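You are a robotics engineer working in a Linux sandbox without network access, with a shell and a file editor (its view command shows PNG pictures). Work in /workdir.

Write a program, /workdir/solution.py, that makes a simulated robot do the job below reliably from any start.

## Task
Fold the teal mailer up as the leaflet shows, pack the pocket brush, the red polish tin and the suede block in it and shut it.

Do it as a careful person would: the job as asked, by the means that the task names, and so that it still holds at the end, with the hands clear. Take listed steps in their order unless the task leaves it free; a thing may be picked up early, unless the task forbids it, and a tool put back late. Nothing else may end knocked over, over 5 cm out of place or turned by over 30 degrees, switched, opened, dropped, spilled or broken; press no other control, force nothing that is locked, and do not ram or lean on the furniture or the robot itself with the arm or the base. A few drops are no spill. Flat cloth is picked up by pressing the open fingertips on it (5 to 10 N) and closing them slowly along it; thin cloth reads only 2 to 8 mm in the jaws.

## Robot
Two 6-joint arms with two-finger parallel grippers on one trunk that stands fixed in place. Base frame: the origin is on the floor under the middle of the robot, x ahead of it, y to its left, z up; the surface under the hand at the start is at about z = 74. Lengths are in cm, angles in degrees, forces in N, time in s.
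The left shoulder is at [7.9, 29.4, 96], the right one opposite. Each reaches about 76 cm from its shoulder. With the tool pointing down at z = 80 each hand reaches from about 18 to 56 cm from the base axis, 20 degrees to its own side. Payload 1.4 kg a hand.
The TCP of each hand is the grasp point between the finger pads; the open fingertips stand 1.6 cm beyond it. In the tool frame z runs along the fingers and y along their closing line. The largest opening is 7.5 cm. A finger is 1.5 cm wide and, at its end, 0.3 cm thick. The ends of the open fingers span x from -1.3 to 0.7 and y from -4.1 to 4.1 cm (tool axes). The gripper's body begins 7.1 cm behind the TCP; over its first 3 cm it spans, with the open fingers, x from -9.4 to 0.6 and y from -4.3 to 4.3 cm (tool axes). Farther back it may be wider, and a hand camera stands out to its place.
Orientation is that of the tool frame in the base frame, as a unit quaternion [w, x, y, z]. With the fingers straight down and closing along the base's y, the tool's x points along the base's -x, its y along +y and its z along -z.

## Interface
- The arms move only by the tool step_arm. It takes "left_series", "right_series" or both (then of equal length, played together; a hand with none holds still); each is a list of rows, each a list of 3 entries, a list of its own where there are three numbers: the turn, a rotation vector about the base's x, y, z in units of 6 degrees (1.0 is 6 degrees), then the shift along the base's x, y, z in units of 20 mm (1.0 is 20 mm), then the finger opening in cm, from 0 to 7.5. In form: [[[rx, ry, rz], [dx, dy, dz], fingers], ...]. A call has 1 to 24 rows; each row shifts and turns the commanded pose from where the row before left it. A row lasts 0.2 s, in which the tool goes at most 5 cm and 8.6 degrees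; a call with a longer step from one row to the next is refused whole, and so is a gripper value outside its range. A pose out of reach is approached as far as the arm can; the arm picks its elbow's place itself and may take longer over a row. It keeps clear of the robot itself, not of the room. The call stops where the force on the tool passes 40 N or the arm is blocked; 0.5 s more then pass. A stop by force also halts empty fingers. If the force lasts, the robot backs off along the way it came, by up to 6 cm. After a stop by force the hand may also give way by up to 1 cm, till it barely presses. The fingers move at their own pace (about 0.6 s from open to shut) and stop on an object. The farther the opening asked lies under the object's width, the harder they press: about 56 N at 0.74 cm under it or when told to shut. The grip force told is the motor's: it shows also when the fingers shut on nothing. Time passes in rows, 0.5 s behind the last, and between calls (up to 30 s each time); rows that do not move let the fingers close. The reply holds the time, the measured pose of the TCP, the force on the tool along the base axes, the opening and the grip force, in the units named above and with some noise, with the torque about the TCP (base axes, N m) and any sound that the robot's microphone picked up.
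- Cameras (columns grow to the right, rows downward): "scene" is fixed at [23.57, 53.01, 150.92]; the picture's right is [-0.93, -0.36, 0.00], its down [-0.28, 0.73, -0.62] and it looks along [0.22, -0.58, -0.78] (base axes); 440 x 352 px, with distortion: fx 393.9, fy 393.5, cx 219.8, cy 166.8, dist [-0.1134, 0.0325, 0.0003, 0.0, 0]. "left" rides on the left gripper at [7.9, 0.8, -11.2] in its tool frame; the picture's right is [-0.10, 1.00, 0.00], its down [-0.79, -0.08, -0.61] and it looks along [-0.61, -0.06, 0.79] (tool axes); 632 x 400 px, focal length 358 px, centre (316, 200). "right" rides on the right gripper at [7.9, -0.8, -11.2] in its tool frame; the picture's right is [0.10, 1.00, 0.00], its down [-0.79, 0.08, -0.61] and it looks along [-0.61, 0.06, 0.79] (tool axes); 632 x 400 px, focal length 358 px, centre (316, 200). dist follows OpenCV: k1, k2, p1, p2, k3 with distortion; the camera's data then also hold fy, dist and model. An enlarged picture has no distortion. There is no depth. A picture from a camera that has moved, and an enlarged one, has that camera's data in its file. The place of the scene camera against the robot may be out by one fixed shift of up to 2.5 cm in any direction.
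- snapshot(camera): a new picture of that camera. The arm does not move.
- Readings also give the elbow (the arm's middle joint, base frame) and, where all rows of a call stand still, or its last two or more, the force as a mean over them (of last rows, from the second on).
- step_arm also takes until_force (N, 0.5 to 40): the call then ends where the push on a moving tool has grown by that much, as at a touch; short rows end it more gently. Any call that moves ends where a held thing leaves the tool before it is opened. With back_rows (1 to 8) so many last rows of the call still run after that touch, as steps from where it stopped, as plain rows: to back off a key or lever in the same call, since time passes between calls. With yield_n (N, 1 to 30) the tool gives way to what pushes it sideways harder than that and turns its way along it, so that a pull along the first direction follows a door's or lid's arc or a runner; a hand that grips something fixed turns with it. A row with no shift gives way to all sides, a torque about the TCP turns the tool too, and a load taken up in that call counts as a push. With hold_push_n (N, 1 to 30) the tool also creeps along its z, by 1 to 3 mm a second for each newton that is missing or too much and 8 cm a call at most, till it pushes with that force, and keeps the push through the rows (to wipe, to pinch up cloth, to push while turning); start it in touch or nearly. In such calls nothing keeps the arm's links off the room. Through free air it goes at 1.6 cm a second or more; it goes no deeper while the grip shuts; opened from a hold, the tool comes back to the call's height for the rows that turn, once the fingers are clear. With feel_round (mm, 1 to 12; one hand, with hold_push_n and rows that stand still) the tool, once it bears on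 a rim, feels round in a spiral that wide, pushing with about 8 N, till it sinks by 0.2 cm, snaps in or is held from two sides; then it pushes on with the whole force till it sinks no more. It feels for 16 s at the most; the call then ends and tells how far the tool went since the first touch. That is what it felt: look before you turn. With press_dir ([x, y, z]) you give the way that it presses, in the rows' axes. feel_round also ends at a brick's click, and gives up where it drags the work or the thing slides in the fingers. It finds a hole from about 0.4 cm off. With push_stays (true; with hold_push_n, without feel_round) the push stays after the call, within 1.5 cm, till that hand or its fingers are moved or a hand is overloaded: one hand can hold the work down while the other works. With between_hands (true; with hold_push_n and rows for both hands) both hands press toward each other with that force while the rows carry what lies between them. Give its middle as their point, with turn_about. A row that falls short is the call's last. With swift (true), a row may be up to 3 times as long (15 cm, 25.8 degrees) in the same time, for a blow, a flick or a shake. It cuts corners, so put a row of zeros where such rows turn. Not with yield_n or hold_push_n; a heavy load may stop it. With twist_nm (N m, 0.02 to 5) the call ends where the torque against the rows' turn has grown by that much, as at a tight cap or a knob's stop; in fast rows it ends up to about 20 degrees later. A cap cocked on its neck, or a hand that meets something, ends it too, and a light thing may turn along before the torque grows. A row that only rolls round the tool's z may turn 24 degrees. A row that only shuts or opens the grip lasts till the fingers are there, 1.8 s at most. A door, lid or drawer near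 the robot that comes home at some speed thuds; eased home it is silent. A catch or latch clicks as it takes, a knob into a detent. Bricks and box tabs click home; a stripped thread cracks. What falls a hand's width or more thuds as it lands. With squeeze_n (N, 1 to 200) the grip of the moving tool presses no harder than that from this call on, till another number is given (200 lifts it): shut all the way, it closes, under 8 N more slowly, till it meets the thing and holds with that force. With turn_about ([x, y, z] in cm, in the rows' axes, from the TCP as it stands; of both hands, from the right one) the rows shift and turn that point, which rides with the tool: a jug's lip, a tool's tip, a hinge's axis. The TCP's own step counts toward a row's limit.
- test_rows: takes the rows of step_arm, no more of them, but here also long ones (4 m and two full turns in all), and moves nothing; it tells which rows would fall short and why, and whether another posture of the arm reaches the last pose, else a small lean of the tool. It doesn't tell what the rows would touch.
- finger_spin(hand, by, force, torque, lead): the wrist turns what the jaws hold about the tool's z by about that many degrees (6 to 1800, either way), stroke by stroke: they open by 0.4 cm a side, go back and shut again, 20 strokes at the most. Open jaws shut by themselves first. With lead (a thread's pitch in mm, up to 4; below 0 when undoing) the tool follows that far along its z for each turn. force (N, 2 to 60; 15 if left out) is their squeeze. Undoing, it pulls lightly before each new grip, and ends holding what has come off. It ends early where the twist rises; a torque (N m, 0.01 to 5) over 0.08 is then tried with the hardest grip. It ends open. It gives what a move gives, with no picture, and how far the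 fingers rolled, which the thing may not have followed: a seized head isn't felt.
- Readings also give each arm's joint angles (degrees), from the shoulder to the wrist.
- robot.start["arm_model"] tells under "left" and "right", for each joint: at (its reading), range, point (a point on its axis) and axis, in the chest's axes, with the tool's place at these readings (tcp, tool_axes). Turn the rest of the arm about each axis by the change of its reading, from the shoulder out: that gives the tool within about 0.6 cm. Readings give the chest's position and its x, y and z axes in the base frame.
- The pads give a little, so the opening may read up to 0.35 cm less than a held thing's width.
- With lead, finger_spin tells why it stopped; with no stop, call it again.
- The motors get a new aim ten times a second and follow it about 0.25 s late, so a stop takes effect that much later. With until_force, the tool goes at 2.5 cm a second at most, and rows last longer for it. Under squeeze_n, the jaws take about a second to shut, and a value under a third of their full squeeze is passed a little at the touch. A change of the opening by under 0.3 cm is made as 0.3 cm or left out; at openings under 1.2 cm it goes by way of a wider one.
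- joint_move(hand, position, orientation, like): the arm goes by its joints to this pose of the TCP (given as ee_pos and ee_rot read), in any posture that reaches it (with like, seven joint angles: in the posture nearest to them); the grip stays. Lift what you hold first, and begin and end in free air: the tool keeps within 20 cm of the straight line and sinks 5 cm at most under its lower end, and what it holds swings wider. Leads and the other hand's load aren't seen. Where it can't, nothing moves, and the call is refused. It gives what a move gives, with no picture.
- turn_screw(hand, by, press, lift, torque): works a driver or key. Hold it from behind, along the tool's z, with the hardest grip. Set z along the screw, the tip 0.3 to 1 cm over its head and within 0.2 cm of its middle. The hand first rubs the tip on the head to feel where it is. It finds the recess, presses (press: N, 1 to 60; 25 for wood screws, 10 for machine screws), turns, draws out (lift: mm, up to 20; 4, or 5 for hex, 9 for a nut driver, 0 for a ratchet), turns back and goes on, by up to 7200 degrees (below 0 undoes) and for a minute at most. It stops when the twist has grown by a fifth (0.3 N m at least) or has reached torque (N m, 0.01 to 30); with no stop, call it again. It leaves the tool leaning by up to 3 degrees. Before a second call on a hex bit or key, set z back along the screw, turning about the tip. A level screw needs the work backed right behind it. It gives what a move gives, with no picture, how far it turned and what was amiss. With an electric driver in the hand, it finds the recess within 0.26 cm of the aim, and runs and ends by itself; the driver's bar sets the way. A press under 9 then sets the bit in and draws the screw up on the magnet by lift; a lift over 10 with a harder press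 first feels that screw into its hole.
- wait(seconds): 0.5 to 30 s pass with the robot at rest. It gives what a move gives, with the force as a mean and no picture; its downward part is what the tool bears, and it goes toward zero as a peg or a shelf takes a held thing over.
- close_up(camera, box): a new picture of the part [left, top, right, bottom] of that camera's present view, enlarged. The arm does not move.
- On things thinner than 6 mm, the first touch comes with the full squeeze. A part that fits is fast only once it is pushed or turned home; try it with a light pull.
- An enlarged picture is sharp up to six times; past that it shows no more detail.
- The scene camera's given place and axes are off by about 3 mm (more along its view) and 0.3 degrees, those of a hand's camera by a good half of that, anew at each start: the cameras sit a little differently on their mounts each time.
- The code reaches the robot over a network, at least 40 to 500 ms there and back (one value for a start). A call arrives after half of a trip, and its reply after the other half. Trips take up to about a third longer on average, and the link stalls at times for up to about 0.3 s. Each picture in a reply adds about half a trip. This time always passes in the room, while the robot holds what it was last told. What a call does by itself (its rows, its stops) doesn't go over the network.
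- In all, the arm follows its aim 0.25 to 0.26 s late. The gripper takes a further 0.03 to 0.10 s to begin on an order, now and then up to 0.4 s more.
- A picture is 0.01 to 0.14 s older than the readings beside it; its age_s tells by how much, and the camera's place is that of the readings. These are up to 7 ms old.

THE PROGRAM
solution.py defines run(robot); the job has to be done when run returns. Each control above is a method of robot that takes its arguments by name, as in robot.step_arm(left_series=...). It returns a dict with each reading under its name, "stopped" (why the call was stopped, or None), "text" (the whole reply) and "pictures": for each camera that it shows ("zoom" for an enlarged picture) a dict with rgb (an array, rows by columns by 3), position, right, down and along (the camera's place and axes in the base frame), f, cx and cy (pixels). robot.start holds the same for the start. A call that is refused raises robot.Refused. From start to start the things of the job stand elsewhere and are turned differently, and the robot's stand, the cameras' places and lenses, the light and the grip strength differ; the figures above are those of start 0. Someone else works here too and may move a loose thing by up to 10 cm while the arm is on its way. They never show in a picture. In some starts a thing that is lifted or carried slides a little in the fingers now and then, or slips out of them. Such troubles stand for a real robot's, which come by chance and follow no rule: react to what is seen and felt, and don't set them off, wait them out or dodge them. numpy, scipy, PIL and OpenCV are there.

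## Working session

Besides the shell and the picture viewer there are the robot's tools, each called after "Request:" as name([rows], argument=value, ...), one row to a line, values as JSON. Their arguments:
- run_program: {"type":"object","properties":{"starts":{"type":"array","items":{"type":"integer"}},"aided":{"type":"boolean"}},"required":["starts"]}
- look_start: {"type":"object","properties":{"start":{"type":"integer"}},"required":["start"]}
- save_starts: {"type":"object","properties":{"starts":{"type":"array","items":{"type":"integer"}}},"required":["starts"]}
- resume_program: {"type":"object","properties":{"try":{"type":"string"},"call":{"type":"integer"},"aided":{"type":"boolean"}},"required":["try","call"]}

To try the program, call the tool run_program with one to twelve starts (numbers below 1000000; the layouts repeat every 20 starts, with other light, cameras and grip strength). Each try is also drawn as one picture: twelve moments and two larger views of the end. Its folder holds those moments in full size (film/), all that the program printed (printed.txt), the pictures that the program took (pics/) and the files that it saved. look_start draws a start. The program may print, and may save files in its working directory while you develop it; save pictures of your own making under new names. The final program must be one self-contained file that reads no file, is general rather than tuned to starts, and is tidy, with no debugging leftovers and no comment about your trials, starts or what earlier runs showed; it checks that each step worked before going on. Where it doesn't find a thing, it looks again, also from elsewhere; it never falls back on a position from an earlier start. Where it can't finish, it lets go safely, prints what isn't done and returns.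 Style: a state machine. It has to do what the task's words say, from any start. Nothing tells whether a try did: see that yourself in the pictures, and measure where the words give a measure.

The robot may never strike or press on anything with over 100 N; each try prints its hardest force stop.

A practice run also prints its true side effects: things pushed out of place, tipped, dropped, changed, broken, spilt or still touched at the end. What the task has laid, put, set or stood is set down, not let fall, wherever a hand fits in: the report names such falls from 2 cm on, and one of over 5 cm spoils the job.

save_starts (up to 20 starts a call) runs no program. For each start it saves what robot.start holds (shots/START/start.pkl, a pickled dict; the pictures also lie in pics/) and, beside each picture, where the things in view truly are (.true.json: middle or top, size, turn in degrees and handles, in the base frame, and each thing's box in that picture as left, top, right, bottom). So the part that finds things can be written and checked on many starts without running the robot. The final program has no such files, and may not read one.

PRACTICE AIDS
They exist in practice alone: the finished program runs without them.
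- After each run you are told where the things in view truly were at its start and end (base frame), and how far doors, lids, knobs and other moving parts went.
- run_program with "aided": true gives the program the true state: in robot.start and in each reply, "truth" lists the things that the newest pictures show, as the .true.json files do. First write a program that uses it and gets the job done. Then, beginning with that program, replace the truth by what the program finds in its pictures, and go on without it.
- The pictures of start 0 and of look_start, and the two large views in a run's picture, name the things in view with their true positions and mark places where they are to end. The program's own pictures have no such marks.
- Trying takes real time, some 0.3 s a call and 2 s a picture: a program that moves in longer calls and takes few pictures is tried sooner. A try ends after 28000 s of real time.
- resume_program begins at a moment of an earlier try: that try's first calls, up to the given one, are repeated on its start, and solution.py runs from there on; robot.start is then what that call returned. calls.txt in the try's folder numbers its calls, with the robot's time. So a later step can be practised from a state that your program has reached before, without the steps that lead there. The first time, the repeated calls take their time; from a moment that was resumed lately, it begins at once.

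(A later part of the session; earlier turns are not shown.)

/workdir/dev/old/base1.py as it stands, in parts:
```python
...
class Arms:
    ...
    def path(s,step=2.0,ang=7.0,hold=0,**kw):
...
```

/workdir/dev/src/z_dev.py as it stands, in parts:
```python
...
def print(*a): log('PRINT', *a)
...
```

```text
truly, at the start (base frame, cm): teal mailer middle [28.8, 16.2, 74.1], turned -67.0 degrees; pocket brush middle [41.8, 24.8, 75.2], turned -42.0 degrees; teal mailer inside top [29.1, 16.3, 74.2], turned -67.0 degrees; red polish tin middle [40.1, -27.6, 74.9], turned 58.0 degrees; suede block middle [27.5, -27.5, 74.9], turned 34.0 degrees; teal mailer right inner wall middle [35.1, 1.2, 74.1], turned to -0.0 degrees (shut 90.0, open 0.0); teal mailer right wall top middle [34.0, 3.7, 74.1], turned to -0.0 degrees (shut 90.0, open 0.0); teal mailer right front ear middle [25.9, 4.2, 74.1], turned to -0.0 degrees (shut 90.0, open 0.0); teal mailer right outer wall middle [32.9, 6.3, 74.1], turned to -0.0 degrees (shut 90.0, open 0.0); teal mailer back wall middle [35.6, 19.1, 74.1], turned to -0.0 degrees (shut 90.0, open 0.0); teal mailer front wall middle [21.9, 13.3, 74.1], turned to -0.0 degrees (shut 90.0, open 0.0); teal mailer right back ear middle [39.3, 9.9, 74.1], turned to 0.0 degrees (shut 90.0, open 0.0); teal mailer left outer wall middle [24.6, 26.0, 74.1], turned to 0.0 degrees (shut 90.0, open 0.0); teal mailer left back ear middle [31.6, 28.2, 74.1], turned to 0.0 degrees (shut 90.0, open 0.0); teal mailer left front ear middle [18.2, 22.5, 74.1], turned to -0.0 degrees (shut 90.0, open 0.0); teal mailer lid middle [42.4, 21.9, 74.1], turned to -0.0 degrees (shut 90.0, open 0.0)
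truly, at the end (base frame, cm): teal mailer right wall top middle [43.6, -8.1, 79.3], turned to 92.5 degrees (shut 90.0, open 0.0); teal mailer left wall top middle [44.1, 7.7, 79.3], turned to 90.1 degrees (shut 90.0, open 0.0); teal mailer right outer wall middle [43.6, -8.3, 76.7], turned to 89.5 degrees (shut 90.0, open 0.0); teal mailer right inner wall middle [43.6, -7.8, 76.8], turned to 86.7 degrees (shut 90.0, open 0.0); teal mailer right lid wing middle [43.6, -7.3, 77.2], turned to 92.9 degrees (shut 90.0, open 0.0); teal mailer left outer wall middle [44.1, 7.9, 76.7], turned to 89.5 degrees (shut 90.0, open 0.0); teal mailer left inner wall middle [44.1, 7.4, 76.8], turned to 89.1 degrees (shut 90.0, open 0.0); teal mailer left lid wing middle [44.1, 7.1, 77.2], turned to 89.1 degrees (shut 90.0, open 0.0); teal mailer front wall middle [39.0, 0.0, 76.7], turned to 89.5 degrees (shut 90.0, open 0.0); teal mailer lid middle [43.9, -0.2, 79.1], turned to 91.5 degrees (shut 90.0, open 0.0); teal mailer tuck flap middle [39.2, 0.0, 76.6], turned to 88.0 degrees (shut 90.0, open 0.0); leaflet middle [66.8, 19.4, 87.3], turned -93.0 degrees; teal mailer back wall middle [48.7, -0.3, 76.7], turned to 91.0 degrees (shut 90.0, open 0.0)
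truly, parts that move: teal mailer right inner wall turns from 90 (shut) to 0 (open) degrees: -0 at the start, -0.1 to 106.4 on the way, 86.7 at the end; teal mailer right wall top turns from 90 (shut) to 0 (open) degrees: -0 at the start, -0 to 103.5 on the way, 92.5 at the end; teal mailer right front ear turns from 90 (shut) to 0 (open) degrees: -0 at the start, -0 to 167.1 on the way, 89.4 at the end; teal mailer right outer wall turns from 90 (shut) to 0 (open) degrees: -0 at the start, -0 to 90.5 on the way, 89.5 at the end; teal mailer back wall turns from 90 (shut) to 0 (open) degrees: -0 at the start, -0.1 to 167.9 on the way, 91 at the end; teal mailer front wall turns from 90 (shut) to 0 (open) degrees: -0 at the start, -0 to 90.6 on the way, 89.5 at the end; teal mailer right back ear turns from 90 (shut) to 0 (open) degrees: 0 at the start, -62.7 to 172 on the way, 89.4 at the end; teal mailer left outer wall turns from 90 (shut) to 0 (open) degrees: 0 at the start, 0 to 90.5 on the way, 89.5 at the end
Trying again: stopped in row 4 (right hand): the held thing left the tool; the commanded pose is now the measured one
The mailer is folded, packed and shut.

start 117: the program ran to its end; ended at 1074 s after 569 calls; force stops 0; side effects: none; picture: runs/106_start117/film.png
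truly, at the start (base frame, cm): teal mailer middle [39.2, -1.1, 74.1], turned 106.0 degrees; pocket brush middle [40.6, 28.8, 75.0], turned -20.0 degrees; teal mailer inside top [38.8, -1.2, 74.2], turned 106.0 degrees; red polish tin middle [34.2, -28.9, 74.9], turned 92.0 degrees; suede block middle [45.6, -26.2, 74.9], turned -125.0 degrees; teal mailer right back ear middle [29.4, 6.4, 74.1], turned to 0.0 degrees (shut 90.0, open 0.0); teal mailer right lid wing middle [22.3, 3.5, 74.1], turned to 0.0 degrees (shut 90.0, open 0.0); teal mailer back wall middle [32.0, -3.2, 74.1], turned to -0.0 degrees (shut 90.0, open 0.0); teal mailer left lid wing middle [27.4, -14.1, 74.1], turned to 0.0 degrees (shut 90.0, open 0.0); teal mailer lid middle [25.0, -5.2, 74.1], turned to -0.0 degrees (shut 90.0, open 0.0); teal mailer right outer wall middle [36.2, 9.1, 74.1], turned to -0.0 degrees (shut 90.0, open 0.0); teal mailer left back ear middle [34.9, -12.7, 74.1], turned to 0.0 degrees (shut 90.0, open 0.0); teal mailer right wall top middle [35.4, 11.9, 74.1], turned to -0.0 degrees (shut 90.0, open 0.0); teal mailer right inner wall middle [34.6, 14.5, 74.1], turned to -0.0 degrees (shut 90.0, open 0.0); teal mailer left inner wall middle [43.7, -16.8, 74.1], turned to -0.0 degrees (shut 90.0, open 0.0); teal mailer left wall top middle [42.9, -14.1, 74.1], turned to -0.0 degrees (shut 90.0, open 0.0)
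truly, at the end (base frame, cm): teal mailer right wall top middle [43.1, -8.3, 79.3], turned to 91.6 degrees (shut 90.0, open 0.0); teal mailer left wall top middle [43.4, 7.4, 79.3], turned to 92.9 degrees (shut 90.0, open 0.0); teal mailer right outer wall middle [43.1, -8.6, 76.7], turned to 89.5 degrees (shut 90.0, open 0.0); teal mailer right inner wall middle [43.1, -8.0, 76.8], turned to 87.6 degrees (shut 90.0, open 0.0); teal mailer right lid wing middle [43.1, -7.6, 77.2], turned to 91.9 degrees (shut 90.0, open 0.0); teal mailer left outer wall middle [43.4, 7.6, 76.7], turned to 89.5 degrees (shut 90.0, open 0.0); teal mailer left lid wing middle [43.4, 6.8, 77.2], turned to 88.8 degrees (shut 90.0, open 0.0); teal mailer left inner wall middle [43.4, 7.1, 76.7], turned to 86.3 degrees (shut 90.0, open 0.0); teal mailer lid middle [43.3, -0.5, 79.1], turned to 91.4 degrees (shut 90.0, open 0.0); teal mailer front wall middle [38.4, -0.4, 76.7], turned to 89.4 degrees (shut 90.0, open 0.0); teal mailer tuck flap middle [38.6, -0.4, 76.6], turned to 88.0 degrees (shut 90.0, open 0.0); teal mailer back wall middle [48.1, -0.6, 76.7], turned to 91.1 degrees (shut 90.0, open 0.0)
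truly, parts that move: teal mailer right back ear turns from 90 (shut) to 0 (open) degrees: 0 at the start, -44.7 to 171.7 on the way, 89.4 at the end; teal mailer right lid wing turns from 90 (shut) to 0 (open) degrees: 0 at the start, 0 to 172 on the way, 91.9 at the end; teal mailer back wall turns from 90 (shut) to 0 (open) degrees: -0 at the start, -0 to 163 on the way, 91.1 at the end; teal mailer left lid wing turns from 90 (shut) to 0 (open) degrees: 0 at the start, -1.2 to 172 on the way, 88.8 at the end; teal mailer lid turns from 90 (shut) to 0 (open) degrees: -0 at the start, -3 to 91.5 on the way, 91.4 at the end; teal mailer right outer wall turns from 90 (shut) to 0 (open) degrees: -0 at the start, -0 to 90.5 on the way, 89.5 at the end; teal mailer left back ear turns from 90 (shut) to 0 (open) degrees: 0 at the start, -44.6 to 170.3 on the way, 89.4 at the end; teal mailer right wall top turns from 90 (shut) to 0 (open) degrees: -0 at the start, -0 to 103.1 on the way, 91.6 at the end
The mailer is folded, packed and shut.

start 119: the program ran to its end; ended at 1143 s after 553 calls; force stops 0; side effects: none; picture: runs/106_start119/film.png
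truly, at the start (base frame, cm): teal mailer middle [34.8, 20.2, 74.1], turned -125.0 degrees; pocket brush middle [61.4, 28.4, 75.0], turned 155.0 degrees; teal mailer inside top [35.1, 20.0, 74.2], turned -125.0 degrees; red polish tin middle [32.7, -30.7, 74.9], turned 1.0 degrees; suede block middle [49.4, -18.1, 74.9], turned 114.0 degrees; teal mailer front wall middle [28.7, 24.5, 74.1], turned to 0.0 degrees (shut 90.0, open 0.0); teal mailer back wall middle [40.9, 16.0, 74.1], turned to -0.0 degrees (shut 90.0, open 0.0); teal mailer right outer wall middle [28.7, 11.5, 74.1], turned to -0.0 degrees (shut 90.0, open 0.0); teal mailer left outer wall middle [40.9, 29.0, 74.1], turned to -0.0 degrees (shut 90.0, open 0.0); teal mailer right front ear middle [23.2, 16.2, 74.1], turned to -0.0 degrees (shut 90.0, open 0.0); teal mailer right inner wall middle [25.5, 6.9, 74.1], turned to -0.0 degrees (shut 90.0, open 0.0); teal mailer left front ear middle [34.5, 32.5, 74.1], turned to -0.0 degrees (shut 90.0, open 0.0); teal mailer right back ear middle [35.1, 7.9, 74.1], turned to 0.0 degrees (shut 90.0, open 0.0); teal mailer right wall top middle [27.1, 9.1, 74.1], turned to -0.0 degrees (shut 90.0, open 0.0); teal mailer left back ear middle [46.4, 24.2, 74.1], turned to 0.0 degrees (shut 90.0, open 0.0); teal mailer left wall top middle [42.5, 31.4, 74.1], turned to -0.0 degrees (shut 90.0, open 0.0)
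truly, at the end (base frame, cm): teal mailer right wall top middle [43.5, -8.1, 79.3], turned to 94.8 degrees (shut 90.0, open 0.0); teal mailer left wall top middle [43.8, 7.6, 79.3], turned to 91.6 degrees (shut 90.0, open 0.0); teal mailer right outer wall middle [43.5, -8.4, 76.7], turned to 89.5 degrees (shut 90.0, open 0.0); teal mailer left outer wall middle [43.8, 7.8, 76.7], turned to 89.5 degrees (shut 90.0, open 0.0); teal mailer right inner wall middle [43.5, -7.9, 76.7], turned to 84.4 degrees (shut 90.0, open 0.0); teal mailer right lid wing middle [43.5, -7.4, 77.2], turned to 94.4 degrees (shut 90.0, open 0.0); teal mailer left lid wing middle [43.8, 7.0, 77.2], turned to 88.8 degrees (shut 90.0, open 0.0); teal mailer left inner wall middle [43.8, 7.3, 76.8], turned to 87.6 degrees (shut 90.0, open 0.0); teal mailer front wall middle [38.8, -0.2, 76.7], turned to 89.5 degrees (shut 90.0, open 0.0); teal mailer lid middle [43.7, -0.3, 79.1], turned to 91.5 degrees (shut 90.0, open 0.0); teal mailer tuck flap middle [39.0, -0.2, 76.6], turned to 88.0 degrees (shut 90.0, open 0.0); teal mailer back wall middle [48.4, -0.4, 76.7], turned to 91.0 degrees (shut 90.0, open 0.0)
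truly, parts that move: teal mailer front wall turns from 90 (shut) to 0 (open) degrees: 0 at the start, 0 to 90.9 on the way, 89.5 at the end; teal mailer back wall turns from 90 (shut) to 0 (open) degrees: -0 at the start, -0 to 169.1 on the way, 91 at the end; teal mailer right outer wall turns from 90 (shut) to 0 (open) degrees: -0 at the start, -0 to 90.5 on the way, 89.5 at the end; teal mailer left outer wall turns from 90 (shut) to 0 (open) degrees: -0 at the start, -0 to 90.5 on the way, 89.5 at the end; teal mailer right front ear turns from 90 (shut) to 0 (open) degrees: -0 at the start, -0 to 167.1 on the way, 89.4 at the end; teal mailer right inner wall turns from 90 (shut) to 0 (open) degrees: -0 at the start, -0 to 107.6 on the way, 84.4 at the end; teal mailer left front ear turns from 90 (shut) to 0 (open) degrees: -0 at the start, -0 to 167.2 on the way, 89.4 at the end; teal mailer right back ear turns from 90 (shut) to 0 (open) degrees: 0 at the start, -67.9 to 171.4 on the way, 89.4 at the end
The mailer is folded, packed and shut.

start 124: the program ran to its end; ended at 1112 s after 571 calls; force stops 0; side effects: none; picture: runs/106_start124/film.png
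truly, at the start (base frame, cm): teal mailer middle [47.2, 13.2, 74.1], turned -113.0 degrees; pocket brush middle [64.8, 30.8, 75.0], turned -81.0 degrees; teal mailer inside top [47.6, 13.0, 74.2], turned -113.0 degrees; red polish tin middle [62.8, -3.9, 74.9], turned -29.0 degrees; suede block middle [70.9, -20.6, 74.9], turned 25.0 degrees; teal mailer front wall middle [40.4, 16.1, 74.1], turned to 0.0 degrees (shut 90.0, open 0.0); teal mailer right inner wall middle [40.9, -1.8, 74.1], turned to -0.0 degrees (shut 90.0, open 0.0); teal mailer left front ear middle [44.4, 25.1, 74.1], turned to -0.0 degrees (shut 90.0, open 0.0); teal mailer right front ear middle [36.6, 6.9, 74.1], turned to -0.0 degrees (shut 90.0, open 0.0); teal mailer right wall top middle [41.9, 0.7, 74.1], turned to -0.0 degrees (shut 90.0, open 0.0); teal mailer right outer wall middle [43.0, 3.3, 74.1], turned to -0.0 degrees (shut 90.0, open 0.0); teal mailer left outer wall middle [51.4, 23.0, 74.1], turned to -0.0 degrees (shut 90.0, open 0.0); teal mailer left wall top middle [52.5, 25.6, 74.1], turned to -0.0 degrees (shut 90.0, open 0.0); teal mailer right back ear middle [50.0, 1.2, 74.1], turned to 0.0 degrees (shut 90.0, open 0.0); teal mailer left inner wall middle [53.6, 28.2, 74.1], turned to -0.0 degrees (shut 90.0, open 0.0); teal mailer back wall middle [54.1, 10.2, 74.1], turned to -0.0 degrees (shut 90.0, open 0.0)
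truly, at the end (base frame, cm): teal mailer left wall top middle [43.9, 8.6, 79.3], turned to 91.6 degrees (shut 90.0, open 0.0); teal mailer right wall top middle [43.6, -7.2, 79.3], turned to 94.1 degrees (shut 90.0, open 0.0); teal mailer left outer wall middle [43.9, 8.8, 76.7], turned to 89.5 degrees (shut 90.0, open 0.0); teal mailer right outer wall middle [43.6, -7.4, 76.7], turned to 89.5 degrees (shut 90.0, open 0.0); teal mailer left lid wing middle [43.8, 8.0, 77.2], turned to 88.8 degrees (shut 90.0, open 0.0); teal mailer right lid wing middle [43.6, -6.6, 77.2], turned to 88.8 degrees (shut 90.0, open 0.0); teal mailer right inner wall middle [43.6, -6.9, 76.7], turned to 85.1 degrees (shut 90.0, open 0.0); teal mailer front wall middle [38.9, 0.8, 76.7], turned to 89.4 degrees (shut 90.0, open 0.0); teal mailer tuck flap middle [39.1, 0.8, 76.6], turned to 88.0 degrees (shut 90.0, open 0.0); teal mailer lid middle [43.8, 0.7, 79.1], turned to 91.5 degrees (shut 90.0, open 0.0); teal mailer back wall middle [48.5, 0.6, 76.7], turned to 91.0 degrees (shut 90.0, open 0.0)
truly, parts that move: teal mailer front wall turns from 90 (shut) to 0 (open) degrees: 0 at the start, 0 to 91.2 on the way, 89.4 at the end; teal mailer right inner wall turns from 90 (shut) to 0 (open) degrees: -0 at the start, -0 to 108 on the way, 85.1 at the end; teal mailer left front ear turns from 90 (shut) to 0 (open) degrees: -0 at the start, -0 to 169.6 on the way, 89.4 at the end; teal mailer right front ear turns from 90 (shut) to 0 (open) degrees: -0 at the start, -0 to 165.5 on the way, 89.4 at the end; teal mailer right wall top turns from 90 (shut) to 0 (open) degrees: -0 at the start, -0 to 103.1 on the way, 94.1 at the end; teal mailer right outer wall turns from 90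 (shut) to 0 (open) degrees: -0 at the start, -0 to 90.5 on the way, 89.5 at the end; teal mailer left outer wall turns from 90 (shut) to 0 (open) degrees: -0 at the start, -0 to 90.5 on the way, 89.5 at the end; teal mailer left wall top turns from 90 (shut) to 0 (open) degrees: -0 at the start, -0.1 to 103.4 on the way, 91.6 at the end
The mailer is folded, packed and shut.

start 125: the program ran to its end; ended at 1072 s after 542 calls; force stops 0; side effects: none; picture: runs/106_start125/film.png
truly, at the start (base frame, cm): teal mailer middle [45.9, 37.7, 74.1], turned -50.0 degrees; pocket brush middle [52.7, -6.2, 75.0], turned 30.0 degrees; teal mailer inside top [46.2, 37.9, 74.2], turned -50.0 degrees; red polish tin middle [40.6, -10.0, 74.9], turned 143.0 degrees; suede block middle [39.2, -21.5, 74.9], turned 146.0 degrees; teal mailer front wall middle [40.3, 32.9, 74.1], turned to 0.0 degrees (shut 90.0, open 0.0); teal mailer right front ear middle [46.7, 25.4, 74.1], turned to -0.0 degrees (shut 90.0, open 0.0); teal mailer left front ear middle [34.0, 40.6, 74.1], turned to -0.0 degrees (shut 90.0, open 0.0); teal mailer right outer wall middle [52.8, 29.5, 74.1], turned to -0.0 degrees (shut 90.0, open 0.0); teal mailer left outer wall middle [39.1, 45.9, 74.1], turned to -0.0 degrees (shut 90.0, open 0.0); teal mailer right wall top middle [54.6, 27.3, 74.1], turned to -0.0 degrees (shut 90.0, open 0.0); teal mailer left wall top middle [37.3, 48.1, 74.1], turned to -0.0 degrees (shut 90.0, open 0.0); teal mailer right inner wall middle [56.4, 25.2, 74.1], turned to -0.0 degrees (shut 90.0, open 0.0); teal mailer back wall middle [51.7, 42.5, 74.1], turned to -0.0 degrees (shut 90.0, open 0.0); teal mailer left inner wall middle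 [35.5, 50.2, 74.1], turned to -0.0 degrees (shut 90.0, open 0.0); teal mailer right back ear middle [57.9, 34.7, 74.1], turned to 0.0 degrees (shut 90.0, open 0.0)
truly, at the end (base frame, cm): teal mailer left wall top middle [44.8, 8.3, 79.3], turned to 94.1 degrees (shut 90.0, open 0.0); teal mailer right wall top middle [44.0, -7.5, 79.3], turned to 93.4 degrees (shut 90.0, open 0.0); teal mailer left outer wall middle [44.8, 8.5, 76.7], turned to 89.5 degrees (shut 90.0, open 0.0); teal mailer right outer wall middle [44.0, -7.7, 76.7], turned to 89.5 degrees (shut 90.0, open 0.0); teal mailer left lid wing middle [44.7, 7.7, 77.2], turned to 89.1 degrees (shut 90.0, open 0.0); teal mailer right inner wall middle [44.0, -7.2, 76.7], turned to 85.8 degrees (shut 90.0, open 0.0); teal mailer right lid wing middle [44.0, -6.6, 77.2], turned to 96.6 degrees (shut 90.0, open 0.0); teal mailer front wall middle [39.5, 0.7, 76.7], turned to 89.4 degrees (shut 90.0, open 0.0); teal mailer tuck flap middle [39.7, 0.6, 76.6], turned to 88.1 degrees (shut 90.0, open 0.0); teal mailer lid middle [44.4, 0.4, 79.1], turned to 91.4 degrees (shut 90.0, open 0.0); teal mailer back wall middle [49.2, 0.2, 76.7], turned to 91.1 degrees (shut 90.0, open 0.0)
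truly, parts that move: teal mailer front wall turns from 90 (shut) to 0 (open) degrees: 0 at the start, 0 to 90.4 on the way, 89.4 at the end; teal mailer right front ear turns from 90 (shut) to 0 (open) degrees: -0 at the start, -0 to 169.4 on the way, 89.4 at the end; teal mailer left front ear turns from 90 (shut) to 0 (open) degrees: -0 at the start, -0 to 166.8 on the way, 89.4 at the end; teal mailer right outer wall turns from 90 (shut) to 0 (open) degrees: -0 at the start, -0 to 90.5 on the way, 89.5 at the end; teal mailer left outer wall turns from 90 (shut) to 0 (open) degrees: -0 at the start, -0 to 90.5 on the way, 89.5 at the end; teal mailer right wall top turns from 90 (shut) to 0 (open) degrees: -0 at the start, -0.1 to 103.5 on the way, 93.4 at the end; teal mailer left wall top turns from 90 (shut) to 0 (open) degrees: -0 at the start, -0 to 103.5 on the way, 94.1 at the end; teal mailer right inner wall turns from 90 (shut) to 0 (open) degrees: -0 at the start, -0.1 to 108.3 on the way, 85.8 at the end
Trying again: row 2 (row 2: the arm would meet the other arm; short by 0.9 cm and 0.0 degrees)
The mailer is folded, packed and shut.

start 138: the program ran to its end; ended at 1061 s after 531 calls; force stops 0; side effects: none; picture: runs/106_start138/film.png
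truly, at the start (base frame, cm): teal mailer middle [44.0, -8.5, 74.1], turned -55.0 degrees; pocket brush middle [39.2, 34.0, 75.0], turned -141.0 degrees; teal mailer inside top [44.3, -8.3, 74.2], turned -55.0 degrees; red polish tin middle [59.6, -31.8, 74.9], turned 62.0 degrees; suede block middle [59.2, -13.0, 75.0], turned 78.0 degrees; teal mailer left inner wall middle [34.7, 4.9, 74.1], turned to -0.0 degrees (shut 90.0, open 0.0); teal mailer left wall top middle [36.3, 2.6, 74.1], turned to -0.0 degrees (shut 90.0, open 0.0); teal mailer left outer wall middle [37.9, 0.3, 74.1], turned to -0.0 degrees (shut 90.0, open 0.0); teal mailer left back ear middle [44.3, 3.8, 74.1], turned to 0.0 degrees (shut 90.0, open 0.0); teal mailer left front ear middle [32.3, -4.5, 74.1], turned to -0.0 degrees (shut 90.0, open 0.0); teal mailer front wall middle [37.9, -12.7, 74.1], turned to -0.0 degrees (shut 90.0, open 0.0); teal mailer left lid wing middle [51.0, 7.5, 74.1], turned to 0.0 degrees (shut 90.0, open 0.0); teal mailer right front ear middle [43.6, -20.8, 74.1], turned to -0.0 degrees (shut 90.0, open 0.0); teal mailer back wall middle [50.1, -4.2, 74.1], turned to -0.0 degrees (shut 90.0, open 0.0); teal mailer lid middle [56.1, -0.1, 74.1], turned to 0.0 degrees (shut 90.0, open 0.0); teal mailer right outer wall middle [50.0, -17.3, 74.1], turned to 0.0 degrees (shut 90.0, open 0.0)
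truly, at the end (base frame, cm): teal mailer right wall top middle [43.0, -8.1, 79.3], turned to 95.6 degrees (shut 90.0, open 0.0); teal mailer left wall top middle [43.5, 7.6, 79.3], turned to 94.9 degrees (shut 90.0, open 0.0); teal mailer right outer wall middle [42.9, -8.4, 76.7], turned to 89.5 degrees (shut 90.0, open 0.0); teal mailer right inner wall middle [43.0, -7.9, 76.7], turned to 83.6 degrees (shut 90.0, open 0.0); teal mailer left outer wall middle [43.5, 7.8, 76.7], turned to 89.5 degrees (shut 90.0, open 0.0); teal mailer right lid wing middle [43.0, -7.4, 77.2], turned to 92.5 degrees (shut 90.0, open 0.0); teal mailer left lid wing middle [43.4, 7.0, 77.2], turned to 89.2 degrees (shut 90.0, open 0.0); teal mailer left inner wall middle [43.5, 7.3, 76.7], turned to 84.3 degrees (shut 90.0, open 0.0); teal mailer lid middle [43.2, -0.3, 79.1], turned to 91.5 degrees (shut 90.0, open 0.0); teal mailer front wall middle [38.3, -0.1, 76.7], turned to 89.4 degrees (shut 90.0, open 0.0); teal mailer tuck flap middle [38.5, -0.1, 76.6], turned to 88.0 degrees (shut 90.0, open 0.0); teal mailer back wall middle [48.0, -0.4, 76.7], turned to 91.0 degrees (shut 90.0, open 0.0)
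truly, parts that move: teal mailer left inner wall turns from 90 (shut) to 0 (open) degrees: -0 at the start, -0 to 106.6 on the way, 84.3 at the end; teal mailer left wall top turns from 90 (shut) to 0 (open) degrees: -0 at the start, -0 to 102.9 on the way, 94.9 at the end; teal mailer left outer wall turns from 90 (shut) to 0 (open) degrees: -0 at the start, -0 to 90.5 on the way, 89.5 at the end; teal mailer left back ear turns from 90 (shut) to 0 (open) degrees: 0 at the start, -54.5 to 171.9 on the way, 89.4 at the end; teal mailer left front ear turns from 90 (shut) to 0 (open) degrees: -0 at the start, -0 to 166.3 on the way, 89.4 at the end; teal mailer front wall turns from 90 (shut) to 0 (open) degrees: -0 at the start, -0 to 91.1 on the way, 89.4 at the end; teal mailer left lid wing turns from 90 (shut) to 0 (open) degrees: 0 at the start, 0 to 172 on the way, 89.2 at the end; teal mailer right front ear turns from 90 (shut) to 0 (open) degrees: -0 at the start, -0 to 164.6 on the way, 89.4 at the end
The mailer is folded, packed and shut.
```

```bash
cd /workdir; for r in runs/106_*; do echo "$(basename $r): $(cut -c1-130 $r/printed.txt | tr '\n' '|')"; done
```

```text
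106_start106: The mailer is folded, packed and shut.|
106_start107: The mailer is folded, packed and shut.|
106_start108: The mailer is folded, packed and shut.|
106_start110: The mailer is folded, packed and shut.|
106_start111: Trying again: stopped in row 11 (right hand): the held thing left the tool; the commanded pose is now the measured one|The mailer is folded, packed and shut.|
106_start112: The mailer is folded, packed and shut.|
106_start115: Trying again: stopped in row 4 (right hand): the held thing left the tool; the commanded pose is now the measured one|The mailer is folded, packed and shut.|
106_start117: The mailer is folded, packed and shut.|
106_start119: The mailer is folded, packed and shut.|
106_start124: The mailer is folded, packed and shut.|
106_start125: Trying again: row 2 (row 2: the arm would meet the other arm; short by 0.9 cm and 0.0 degrees)|The mailer is folded, packed and shut.|
106_start138: The mailer is folded, packed and shut.|
```

```bash
cd /workdir; cmp solution.py dev/final_106.py && echo same; ls runs | grep ^106; ls runs/106_start111 | head; grep -n -i "left the tool" -r runs/106_start111/*.txt runs/106_start115/*.txt | cut -c1-300
```

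```text
same
106_start106
106_start107
106_start108
106_start110
106_start111
106_start112
106_start115
106_start117
106_start119
106_start124
106_start125
106_start138
calls.txt
film
film.png
pics
printed.txt
solution.py
runs/106_start111/printed.txt:1:Trying again: stopped in row 11 (right hand): the held thing left the tool; the commanded pose is now the measured one
runs/106_start115/printed.txt:1:Trying again: stopped in row 4 (right hand): the held thing left the tool; the commanded pose is now the measured one
```

View /workdir/runs/106_start111/film.png

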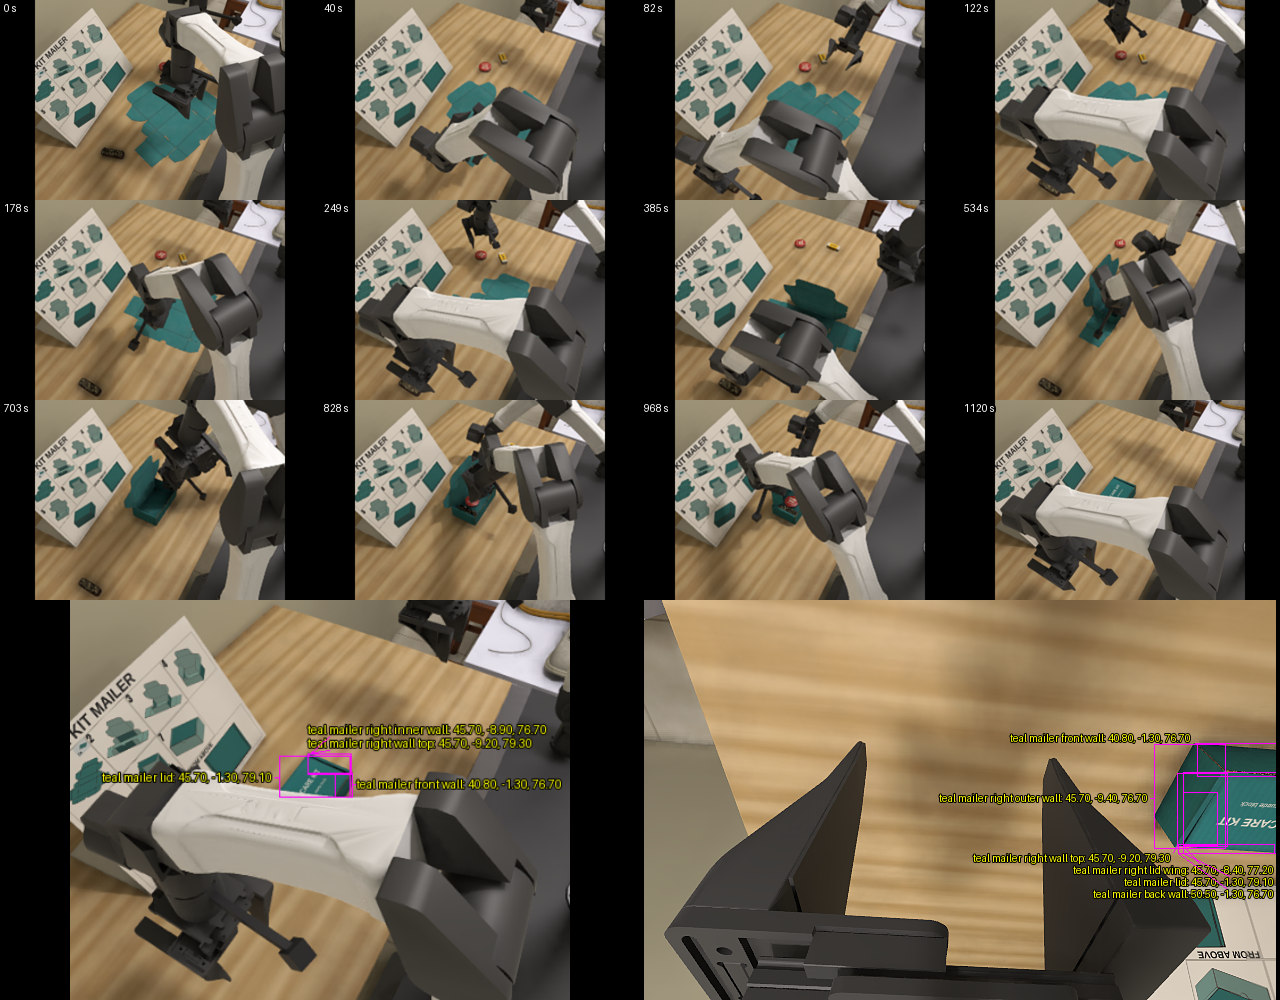

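```bash
cd /workdir; for s in 111 115; do echo == $s; cat runs/106_start$s/printed.txt | cut -c1-200; grep -n -i "stop\|left the" runs/106_start$s/calls.txt | cut -c1-220 | head -20; done; head -5 runs/106_start111/calls.txt | cut -c1-250; wc -l runs/106_start111/calls.txt; ls runs/106_start111/pics | grep png | tail -50 | tr '\n' ' '
```

```text
== 111
Trying again: stopped in row 11 (right hand): the held thing left the tool; the commanded pose is now the measured one
The mailer is folded, packed and shut.
== 115
Trying again: stopped in row 4 (right hand): the held thing left the tool; the commanded pose is now the measured one
The mailer is folded, packed and shut.
1 1.2 s step_arm
2 1.4 s snapshot
3 1.6 s snapshot
4 3.2 s step_arm
5 3.4 s snapshot
570 runs/106_start111/calls.txt
359_right.png 384_right.png 386_right.png 393_left.png 395_left.png 418_left.png 420_left.png 424_left.png 427_right.png 429_left.png 431_left.png 438_right.png 441_right.png 442_left.png 452_left.png 455_right.png 457_right.png 459_right.png 467_left.png 470_left.png 471_right.png 480_left.png 483_right.png 493_left.png 496_right.png 498_right.png 500_right.png 507_left.png 510_left.png 511_right.png 521_left.png 524_right.png 530_right.png 541_left.png 552_left.png 554_left.png 570_left.png 572_left.png 577_left.png 579_left.png 581_left.png 583_left.png 591_left.png 594_left.png 602_left.png 604_left.png 607_right.png 609_right.png 622_left.png 624_left.png 
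```

```bash
cd /workdir; ls dev/src; cat dev/src/k_job.py
```

```text
a_base.py
b_mailer.py
c_room.py
d_sight.py
e_find.py
f_bench.py
g_prepare.py
h_fold.py
i_pack.py
j_close.py
k_job.py
z_dev.py


# ---------------------------------------------------------------- the state machine

class GiveUp(Exception):
    """A step has failed too often."""


def ears(side):
    return [part(side, 'back ear'), part(side, 'front ear')]


def side_wall(side):
    return [part(side, name) for name in SIDE_WALL]


class Job:
    """Each state checks its own step: while that is not done it works on it, else it names the next state."""

    STEPS = ('laying the blank ready', 'raising front and back wall', 'folding the ears', 'locking the side walls',
             'packing the things', 'folding wings and tuck flap', 'shutting the lid')

    def __init__(self, robot):
        self.bench = Bench(robot)
        self.state, self.step, self.tries = self.find_mailer, 0, Counter()
        self.unsure = {}  # crease -> range that it may stand in, till it has been seen again
        self.back_aim = BACK_SET + 0.5
        self.wings_to_set, self.wing_aims = [RIGHT, LEFT], dict.fromkeys((LEFT, RIGHT), WING_SET)
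        self.upset = False

    def run(self):
        while self.state:
            try:
                self.advance()
            except Setback as setback:
                print(f'Trying again: {setback}')
                self.upset = True

    def advance(self):
        if self.upset:
            self.recover()
        elif self.box_has_strayed() and self.may_try('fetch the box', 6):
            fetch_box(self.bench)
            self.check(self.bench.nearer_hand())
        else:
            self.state = self.state()

    def box_has_strayed(self):
        bench = self.bench
        return bench.locked and bench.mailer['lid'] < 25 and astray(bench.mailer) > 3.5

    def may_try(self, what, limit):
        self.tries[what] += 1
        return self.tries[what] <= limit

    def attempt(self, what, limit, unsure=None):
        if not self.may_try(what, limit):
            raise GiveUp(f'could not {what}')
        self.unsure.update(unsure or {})

    def check(self, hand, bearings=(50,)):
        """Sees what has come of the last moves."""
        self.bench.look(hand, self.unsure, bearings)
        self.unsure = {}

    def recover(self):
        """Lets go of everything and looks at the mailer anew."""
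        bench = self.bench
        self.attempt('recover', 25)
        for hand, hold in bench.holds.items():
            if hold.part == 'wing':
                self.unsure[part(hand.side, 'wing')] = 0, 120
        self.clear_hands()
        if bench.table:
            try:
                self.check(bench.nearer_hand(), (30, 80))
            except Setback:
                self.look_afresh()
        self.upset = False

    def look_afresh(self):
        """Looks from elsewhere, and takes no crease for granted that has been worked on."""
        bench = self.bench
        if self.step == 0:
            self.state = self.find_mailer
            return
        self.unsure = {name: (-60 if 'ear' in name else -15, 120) for name in CREASES
                       if name not in bench.locked and (bench.mailer[name] or name in self.unsure or name == 'lid')}
        self.check(bench.other(bench.nearer_hand()), (10, 60))

    def clear_hands(self):
        bench = self.bench
        for hand in sorted(bench.hands.values(), key=bench.busy):
            with suppress(Setback):
                if hand in bench.loads:
                    put_down_load(bench, hand)
            bench.loads.pop(hand, None)
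            with suppress(Setback):
                if hand in bench.holds:
                    bench.release(hand)
                elif hand.pose[0][2] < TABLE + 20:
                    bench.move(hand, Stop(opening=min(OPEN, max(hand.gap, 1.0)), push=NO_PUSH), squeeze_n=FULL_SQUEEZE)
                    bench.back_off(hand, 6, rise=1.0)
            with suppress(Setback):
                bench.home(hand)

    def note_locked(self, side):
        fixed = side_wall(side) + ears(side) + ['front', 'back']
        self.bench.locked.update(fixed)
        self.bench.expect(dict.fromkeys(fixed, 89.5))
        self.unsure = {name: limits for name, limits in self.unsure.items() if name not in fixed}

    # states

    def find_mailer(self):
        self.attempt('find the flat mailer', 3)
        survey(self.bench)
        return self.clear_way

    def clear_way(self):
        bench = self.bench
        for thing in bench.things:
            if (not thing.pose or in_the_way(bench, thing)) and self.may_try(f'move the {thing.name} aside', 5):
                pictures = locate(bench, thing)
                if in_the_way(bench, thing):
                    put_aside(bench, thing, pictures)
                    locate(bench, thing)
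                    self.check(bench.nearer_hand())
                return self.clear_way
        return self.loosen_creases if self.tries['calibrate'] else self.turn_blank

    def turn_blank(self):
        bench = self.bench
        if not lies_sideways(bench) and self.may_try('shove the blank', 10):
            shove_blank(bench)
            self.check(bench.nearer_hand())
            return self.turn_blank
        if self.may_try('calibrate', 3):
            calibrate_on_blank(bench, [])
        return self.clear_way

    def loosen_creases(self):
        bench, self.step = self.bench, 1
        mailer, front_hand = bench.mailer, bench.hands[-bench.lid_side]
        if mailer['back'] > (20 if self.tries['bend the back crease'] < 3 else 9):
            return self.raise_walls
        free_hands(bench)
        if not lies_sideways(bench, slack=2.5) and mailer['front'] < 15 and self.may_try('shove the blank', 14):
            shove_blank(bench)
        elif mailer['front'] < 5:
            self.attempt('lift the front edge', 6, {'front': (0, 25)})
            loosen_front(bench)
        else:
            self.attempt('bend the back crease', 5, {'back': (0, 50), 'front': (0, 35)})
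            loosen_back(bench)
        self.check(bench.other(front_hand) if bench.holds else front_hand, (20, 80))
        return self.loosen_creases

    def raise_walls(self):
        bench = self.bench
        lid_hand, front_hand = bench.hands[bench.lid_side], bench.hands[-bench.lid_side]
        if bench.mailer['back'] < 84 and self.may_try('raise the back wall', 3) or bench.mailer['back'] < 70:
            self.attempt('fold the back wall', 5, {'back': (10, 120), 'lid': (-10, 60),
                                                    **{part(side, 'back ear'): (-60, 10) for side in (LEFT, RIGHT)}})
            raise_back(bench)
            self.check(lid_hand, (20, 80))
        elif bench.mailer['front'] < 4:
            self.attempt('lift the front edge', 8, {'front': (0, 25)})
            loosen_front(bench)
            self.check(front_hand, (20, 80))
        elif bench.mailer['front'] < 38 or abs(wrapped(bench.mailer['heading'])) > 40:
            self.attempt('raise the front wall', 4, {'front': (0, 95)})
            raise_front(bench)
            self.check(lid_hand, (20, 80))
        else:
            return self.fold_ears
        return self.raise_walls

    def fold_ears(self):
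        bench, self.step = self.bench, 2
        for side, wall in itertools.product((-bench.lid_side, bench.lid_side), ('back', 'front')):
            ear = part(side, f'{wall} ear')
            if bench.mailer[part(side, 'outer')] < 30 and bench.mailer[ear] < 76 and self.tries[ear] < 4:
                hold_for(bench, side)
                self.tries[ear] += 1
                self.unsure.update({ear: (-50, 110)})
                fold_ear(bench, side, wall)
                self.check(bench.hands[side], (70,))
                return self.fold_ears
        return self.lock_side_walls

    def lock_side_walls(self):
        bench, self.step = self.bench, 3
        for side in (bench.lid_side, -bench.lid_side):
            outer = part(side, 'outer')
            if outer in bench.locked:
                continue
            if bench.mailer[outer] > 80 and not self.may_try(f'press the {outer} wall home', 2):
                self.note_locked(side)
                continue
            hold_for(bench, side)
            self.unsure.update(dict.fromkeys(ears(side), (45, 105)))
            if self.may_try(f'look over the {SIDE_NAME[side]} ears', 1):
                self.check(bench.hands[side], (70,))
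            elif not bench.locked and abs(bench.mailer['back'] - BACK_SET) > 2 and self.may_try('set the back wall', 8):
                self.unsure.update({'back': (65, 100)})
                set_back_wall(bench, side, self.back_aim)
                self.check(bench.hands[side], (70,))
                self.back_aim -= np.clip(bench.mailer['back'] - BACK_SET, -3, 3)
            else:
                self.roll_and_lock(side)
            return self.fold_ears
        return self.pack_things

    def roll_and_lock(self, side):
        bench, clicks = self.bench, self.bench.body.clicks
        outer, *others = (bench.mailer[name] for name in side_wall(side))
        self.attempt(f'lock the {SIDE_NAME[side]} wall', 6, dict.fromkeys(side_wall(side), (0, 105)))
        (straddle_wall if outer > 30 and sum(others) > 45 else roll_wall)(bench, side)
        lock_wall(bench, side)
        if bench.body.clicks > clicks:
            self.note_locked(side)
        self.check(bench.hands[side], (20, 80))

    def pack_things(self):
        def lies_in_box(thing):
            return thing.pose and in_box(bench, thing.pose[0]) and thing.shows_in(pictures, bench.mailer)

        bench, self.step = self.bench, 4
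        free_hands(bench)
        pictures = inspect_box(bench)
        bench.packed += [thing for thing in bench.things if thing not in bench.packed
                         and lies_in_box(thing) and self.tries[f'straighten the {thing.name}'] >= 3]
        thing = next((thing for thing in bench.things if thing not in bench.packed), None)
        if not thing:
            return self.fold_flaps
        self.attempt(f'pack the {thing.name}', 8)
        if lies_in_box(thing):
            self.tries[f'straighten the {thing.name}'] += 1
            if side_reach(bench, thing) > WING_ROOM:
                shift_inward(bench, thing)
                return self.pack_things
        else:
            pictures = locate(bench, thing)
        grasp = packing_grasp(bench, thing, thing.pose)
        if grasp:
            pack(bench, thing, grasp, pictures)
        else:
            put_aside(bench, thing, pictures)
        return self.pack_things

    def hold_lid(self, hand):
        if not self.bench.holds_by(hand, 'wing'):
            self.unsure.update({part(hand.side, 'wing'): (0, 120), 'lid': (-5, 30)})
            hold_wing(self.bench, hand)
            del self.unsure[part(hand.side, 'wing')]

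    def fold_flaps(self):
        bench, self.step = self.bench, 5
        holder, worker = bench.hands[RIGHT], bench.hands[LEFT]
        if bench.mailer[part(LEFT, 'wing')] < 78 and self.may_try('fold the left wing', 4):
            self.hold_lid(holder)
            self.unsure.update({part(LEFT, 'wing'): (0, 120)})
            pinch_wing(bench, worker)
            bench.release(worker)
        elif bench.mailer[part(RIGHT, 'wing')] < 78 and self.may_try('fold the right wing', 3):
            self.hold_lid(holder)
        elif bench.mailer['tuck'] < 48 and self.may_try('fold the tuck flap', 4):
            self.hold_lid(holder)
            self.unsure.update({'tuck': (0, 100)})
            fold_tuck(bench, worker)
        elif bench.holds:
            self.unsure.update({part(RIGHT, 'wing'): (0, 120), 'lid': (-5, 30)})
            free_hands(bench)
        else:
            return self.shut
        self.check(worker, (25, 80))
        return self.fold_flaps

    def set_wings(self):
        """Each wing is best seen from across the box; what it missed by is made up for in the next nudge."""
        bench = self.bench
        side = self.wings_to_set[0]
        wing = part(side, 'wing')
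        self.unsure = {wing: (70, 120), **self.unsure}
        self.check(bench.hands[-side], (25, 60))
        miss = bench.mailer[wing] - WING_SET
        if miss > 3.5 and self.may_try(f'spread the {wing}', 5):
            self.wing_aims[side] -= min(miss, 5) * (self.tries[f'spread the {wing}'] > 1)
            spread_wing(bench, bench.hands[side], self.wing_aims[side])
        elif miss < -6.5 and bench.mailer['lid'] < 25 and self.may_try(f'pinch the {wing} again', 2):
            self.unsure.update({wing: (0, 120), 'lid': (-5, 30)})
            hold_wall(bench, bench.hands[-side])
            pinch_wing(bench, bench.hands[side])
            free_hands(bench)
            self.wings_to_set = [side, -side]
        else:
            self.wings_to_set.pop(0)
            return self.shut
        return self.set_wings

    def shut(self):
        bench, self.step = self.bench, 6
        lid, hand = bench.mailer['lid'], bench.hands[LEFT if bench.mailer['y'] > -3 else RIGHT]
        if lid > 83:
            self.clear_hands()
            return None
        tucked = is_tucked(bench.mailer) and self.may_try('press the lid again', 2)
        if not tucked and lid > 20 and self.may_try('open the lid again', 5):
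            self.unsure.update({'lid': (-25, 70), 'tuck': (30, 100)})
            reopen_lid(bench, hand)
            self.check(hand, (25, 80))
            return self.shut
        if not tucked and self.wings_to_set:
            return self.set_wings
        self.attempt('shut the lid', 6, {'lid': (0, 95), 'tuck': (30, 100)})
        self.wings_to_set = [RIGHT, LEFT]
        bench.home(bench.other(hand))
        if not tucked:
            steer_tuck(bench, hand)
        felt = press_lid(bench, hand, not tucked)
        self.check(hand, (15, 85))
        bench.expect({'lid': min(felt, bench.mailer['lid'])})
        return self.shut


def run(robot):
    job = Job(robot)
    try:
        job.run()
        print('The mailer is folded, packed and shut.')
    except GiveUp as reason:
        job.clear_hands()
        print(f'Stopped: {reason}. Not done: {", ".join(Job.STEPS[job.step:])}.')
```

```bash
cd /workdir; cat > dev/lastred.py <<'E'
import glob, cv2, numpy as np, os, sys
tiles=[]
for d in sorted(glob.glob(f'runs/{sys.argv[1]}_start*')):
    fs=sorted([f for f in glob.glob(d+'/pics/*.png') if 'scene' not in f], key=lambda f:int(os.path.basename(f).split('_')[0]))
    best=None
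    for f in fs[::-1][:30]:
        im=cv2.imread(f); h=cv2.cvtColor(im,cv2.COLOR_BGR2HSV)
        red=((h[...,0]<5)|(h[...,0]>174))&(h[...,1]>140)&(h[...,2]>50)
        yel=(h[...,0]>18)&(h[...,0]<30)&(h[...,1]>190)&(h[...,2]>70)
        if red.sum()>1200:
            best=(f,im,red); break
    f,im,red=best
    ys,xs=np.nonzero(red); cx,cy=int(np.median(xs)),int(np.median(ys))
    x0=np.clip(cx-200,0,632-400); y0=np.clip(cy-150,0,400-300)
    t=im[y0:y0+300,x0:x0+400].copy()
    t=(255*(t/255.)**0.7).astype(np.uint8)
    cv2.putText(t,d.split('_')[-1]+' '+os.path.basename(f),(5,18),0,0.6,(255,255,255),2)
    print(d,f,len(fs)-fs.index(f))
    tiles.append(t)
rows=[np.hstack(tiles[i:i+4]) for i in range(0,12,4)]
cv2.imwrite('view/inside106.png',np.vstack(rows))
E
python3 dev/lastred.py 106
```

```text
runs/106_start106 runs/106_start106/pics/467_right.png 21
runs/106_start107 runs/106_start107/pics/497_right.png 21
runs/106_start108 runs/106_start108/pics/464_right.png 19
runs/106_start110 runs/106_start110/pics/517_right.png 21
runs/106_start111 runs/106_start111/pics/524_right.png 19
runs/106_start112 runs/106_start112/pics/520_right.png 19
runs/106_start115 runs/106_start115/pics/512_right.png 19
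runs/106_start117 runs/106_start117/pics/525_right.png 19
runs/106_start119 runs/106_start119/pics/491_right.png 21
runs/106_start124 runs/106_start124/pics/479_right.png 28
runs/106_start125 runs/106_start125/pics/508_right.png 17
runs/106_start138 runs/106_start138/pics/468_right.png 21
```

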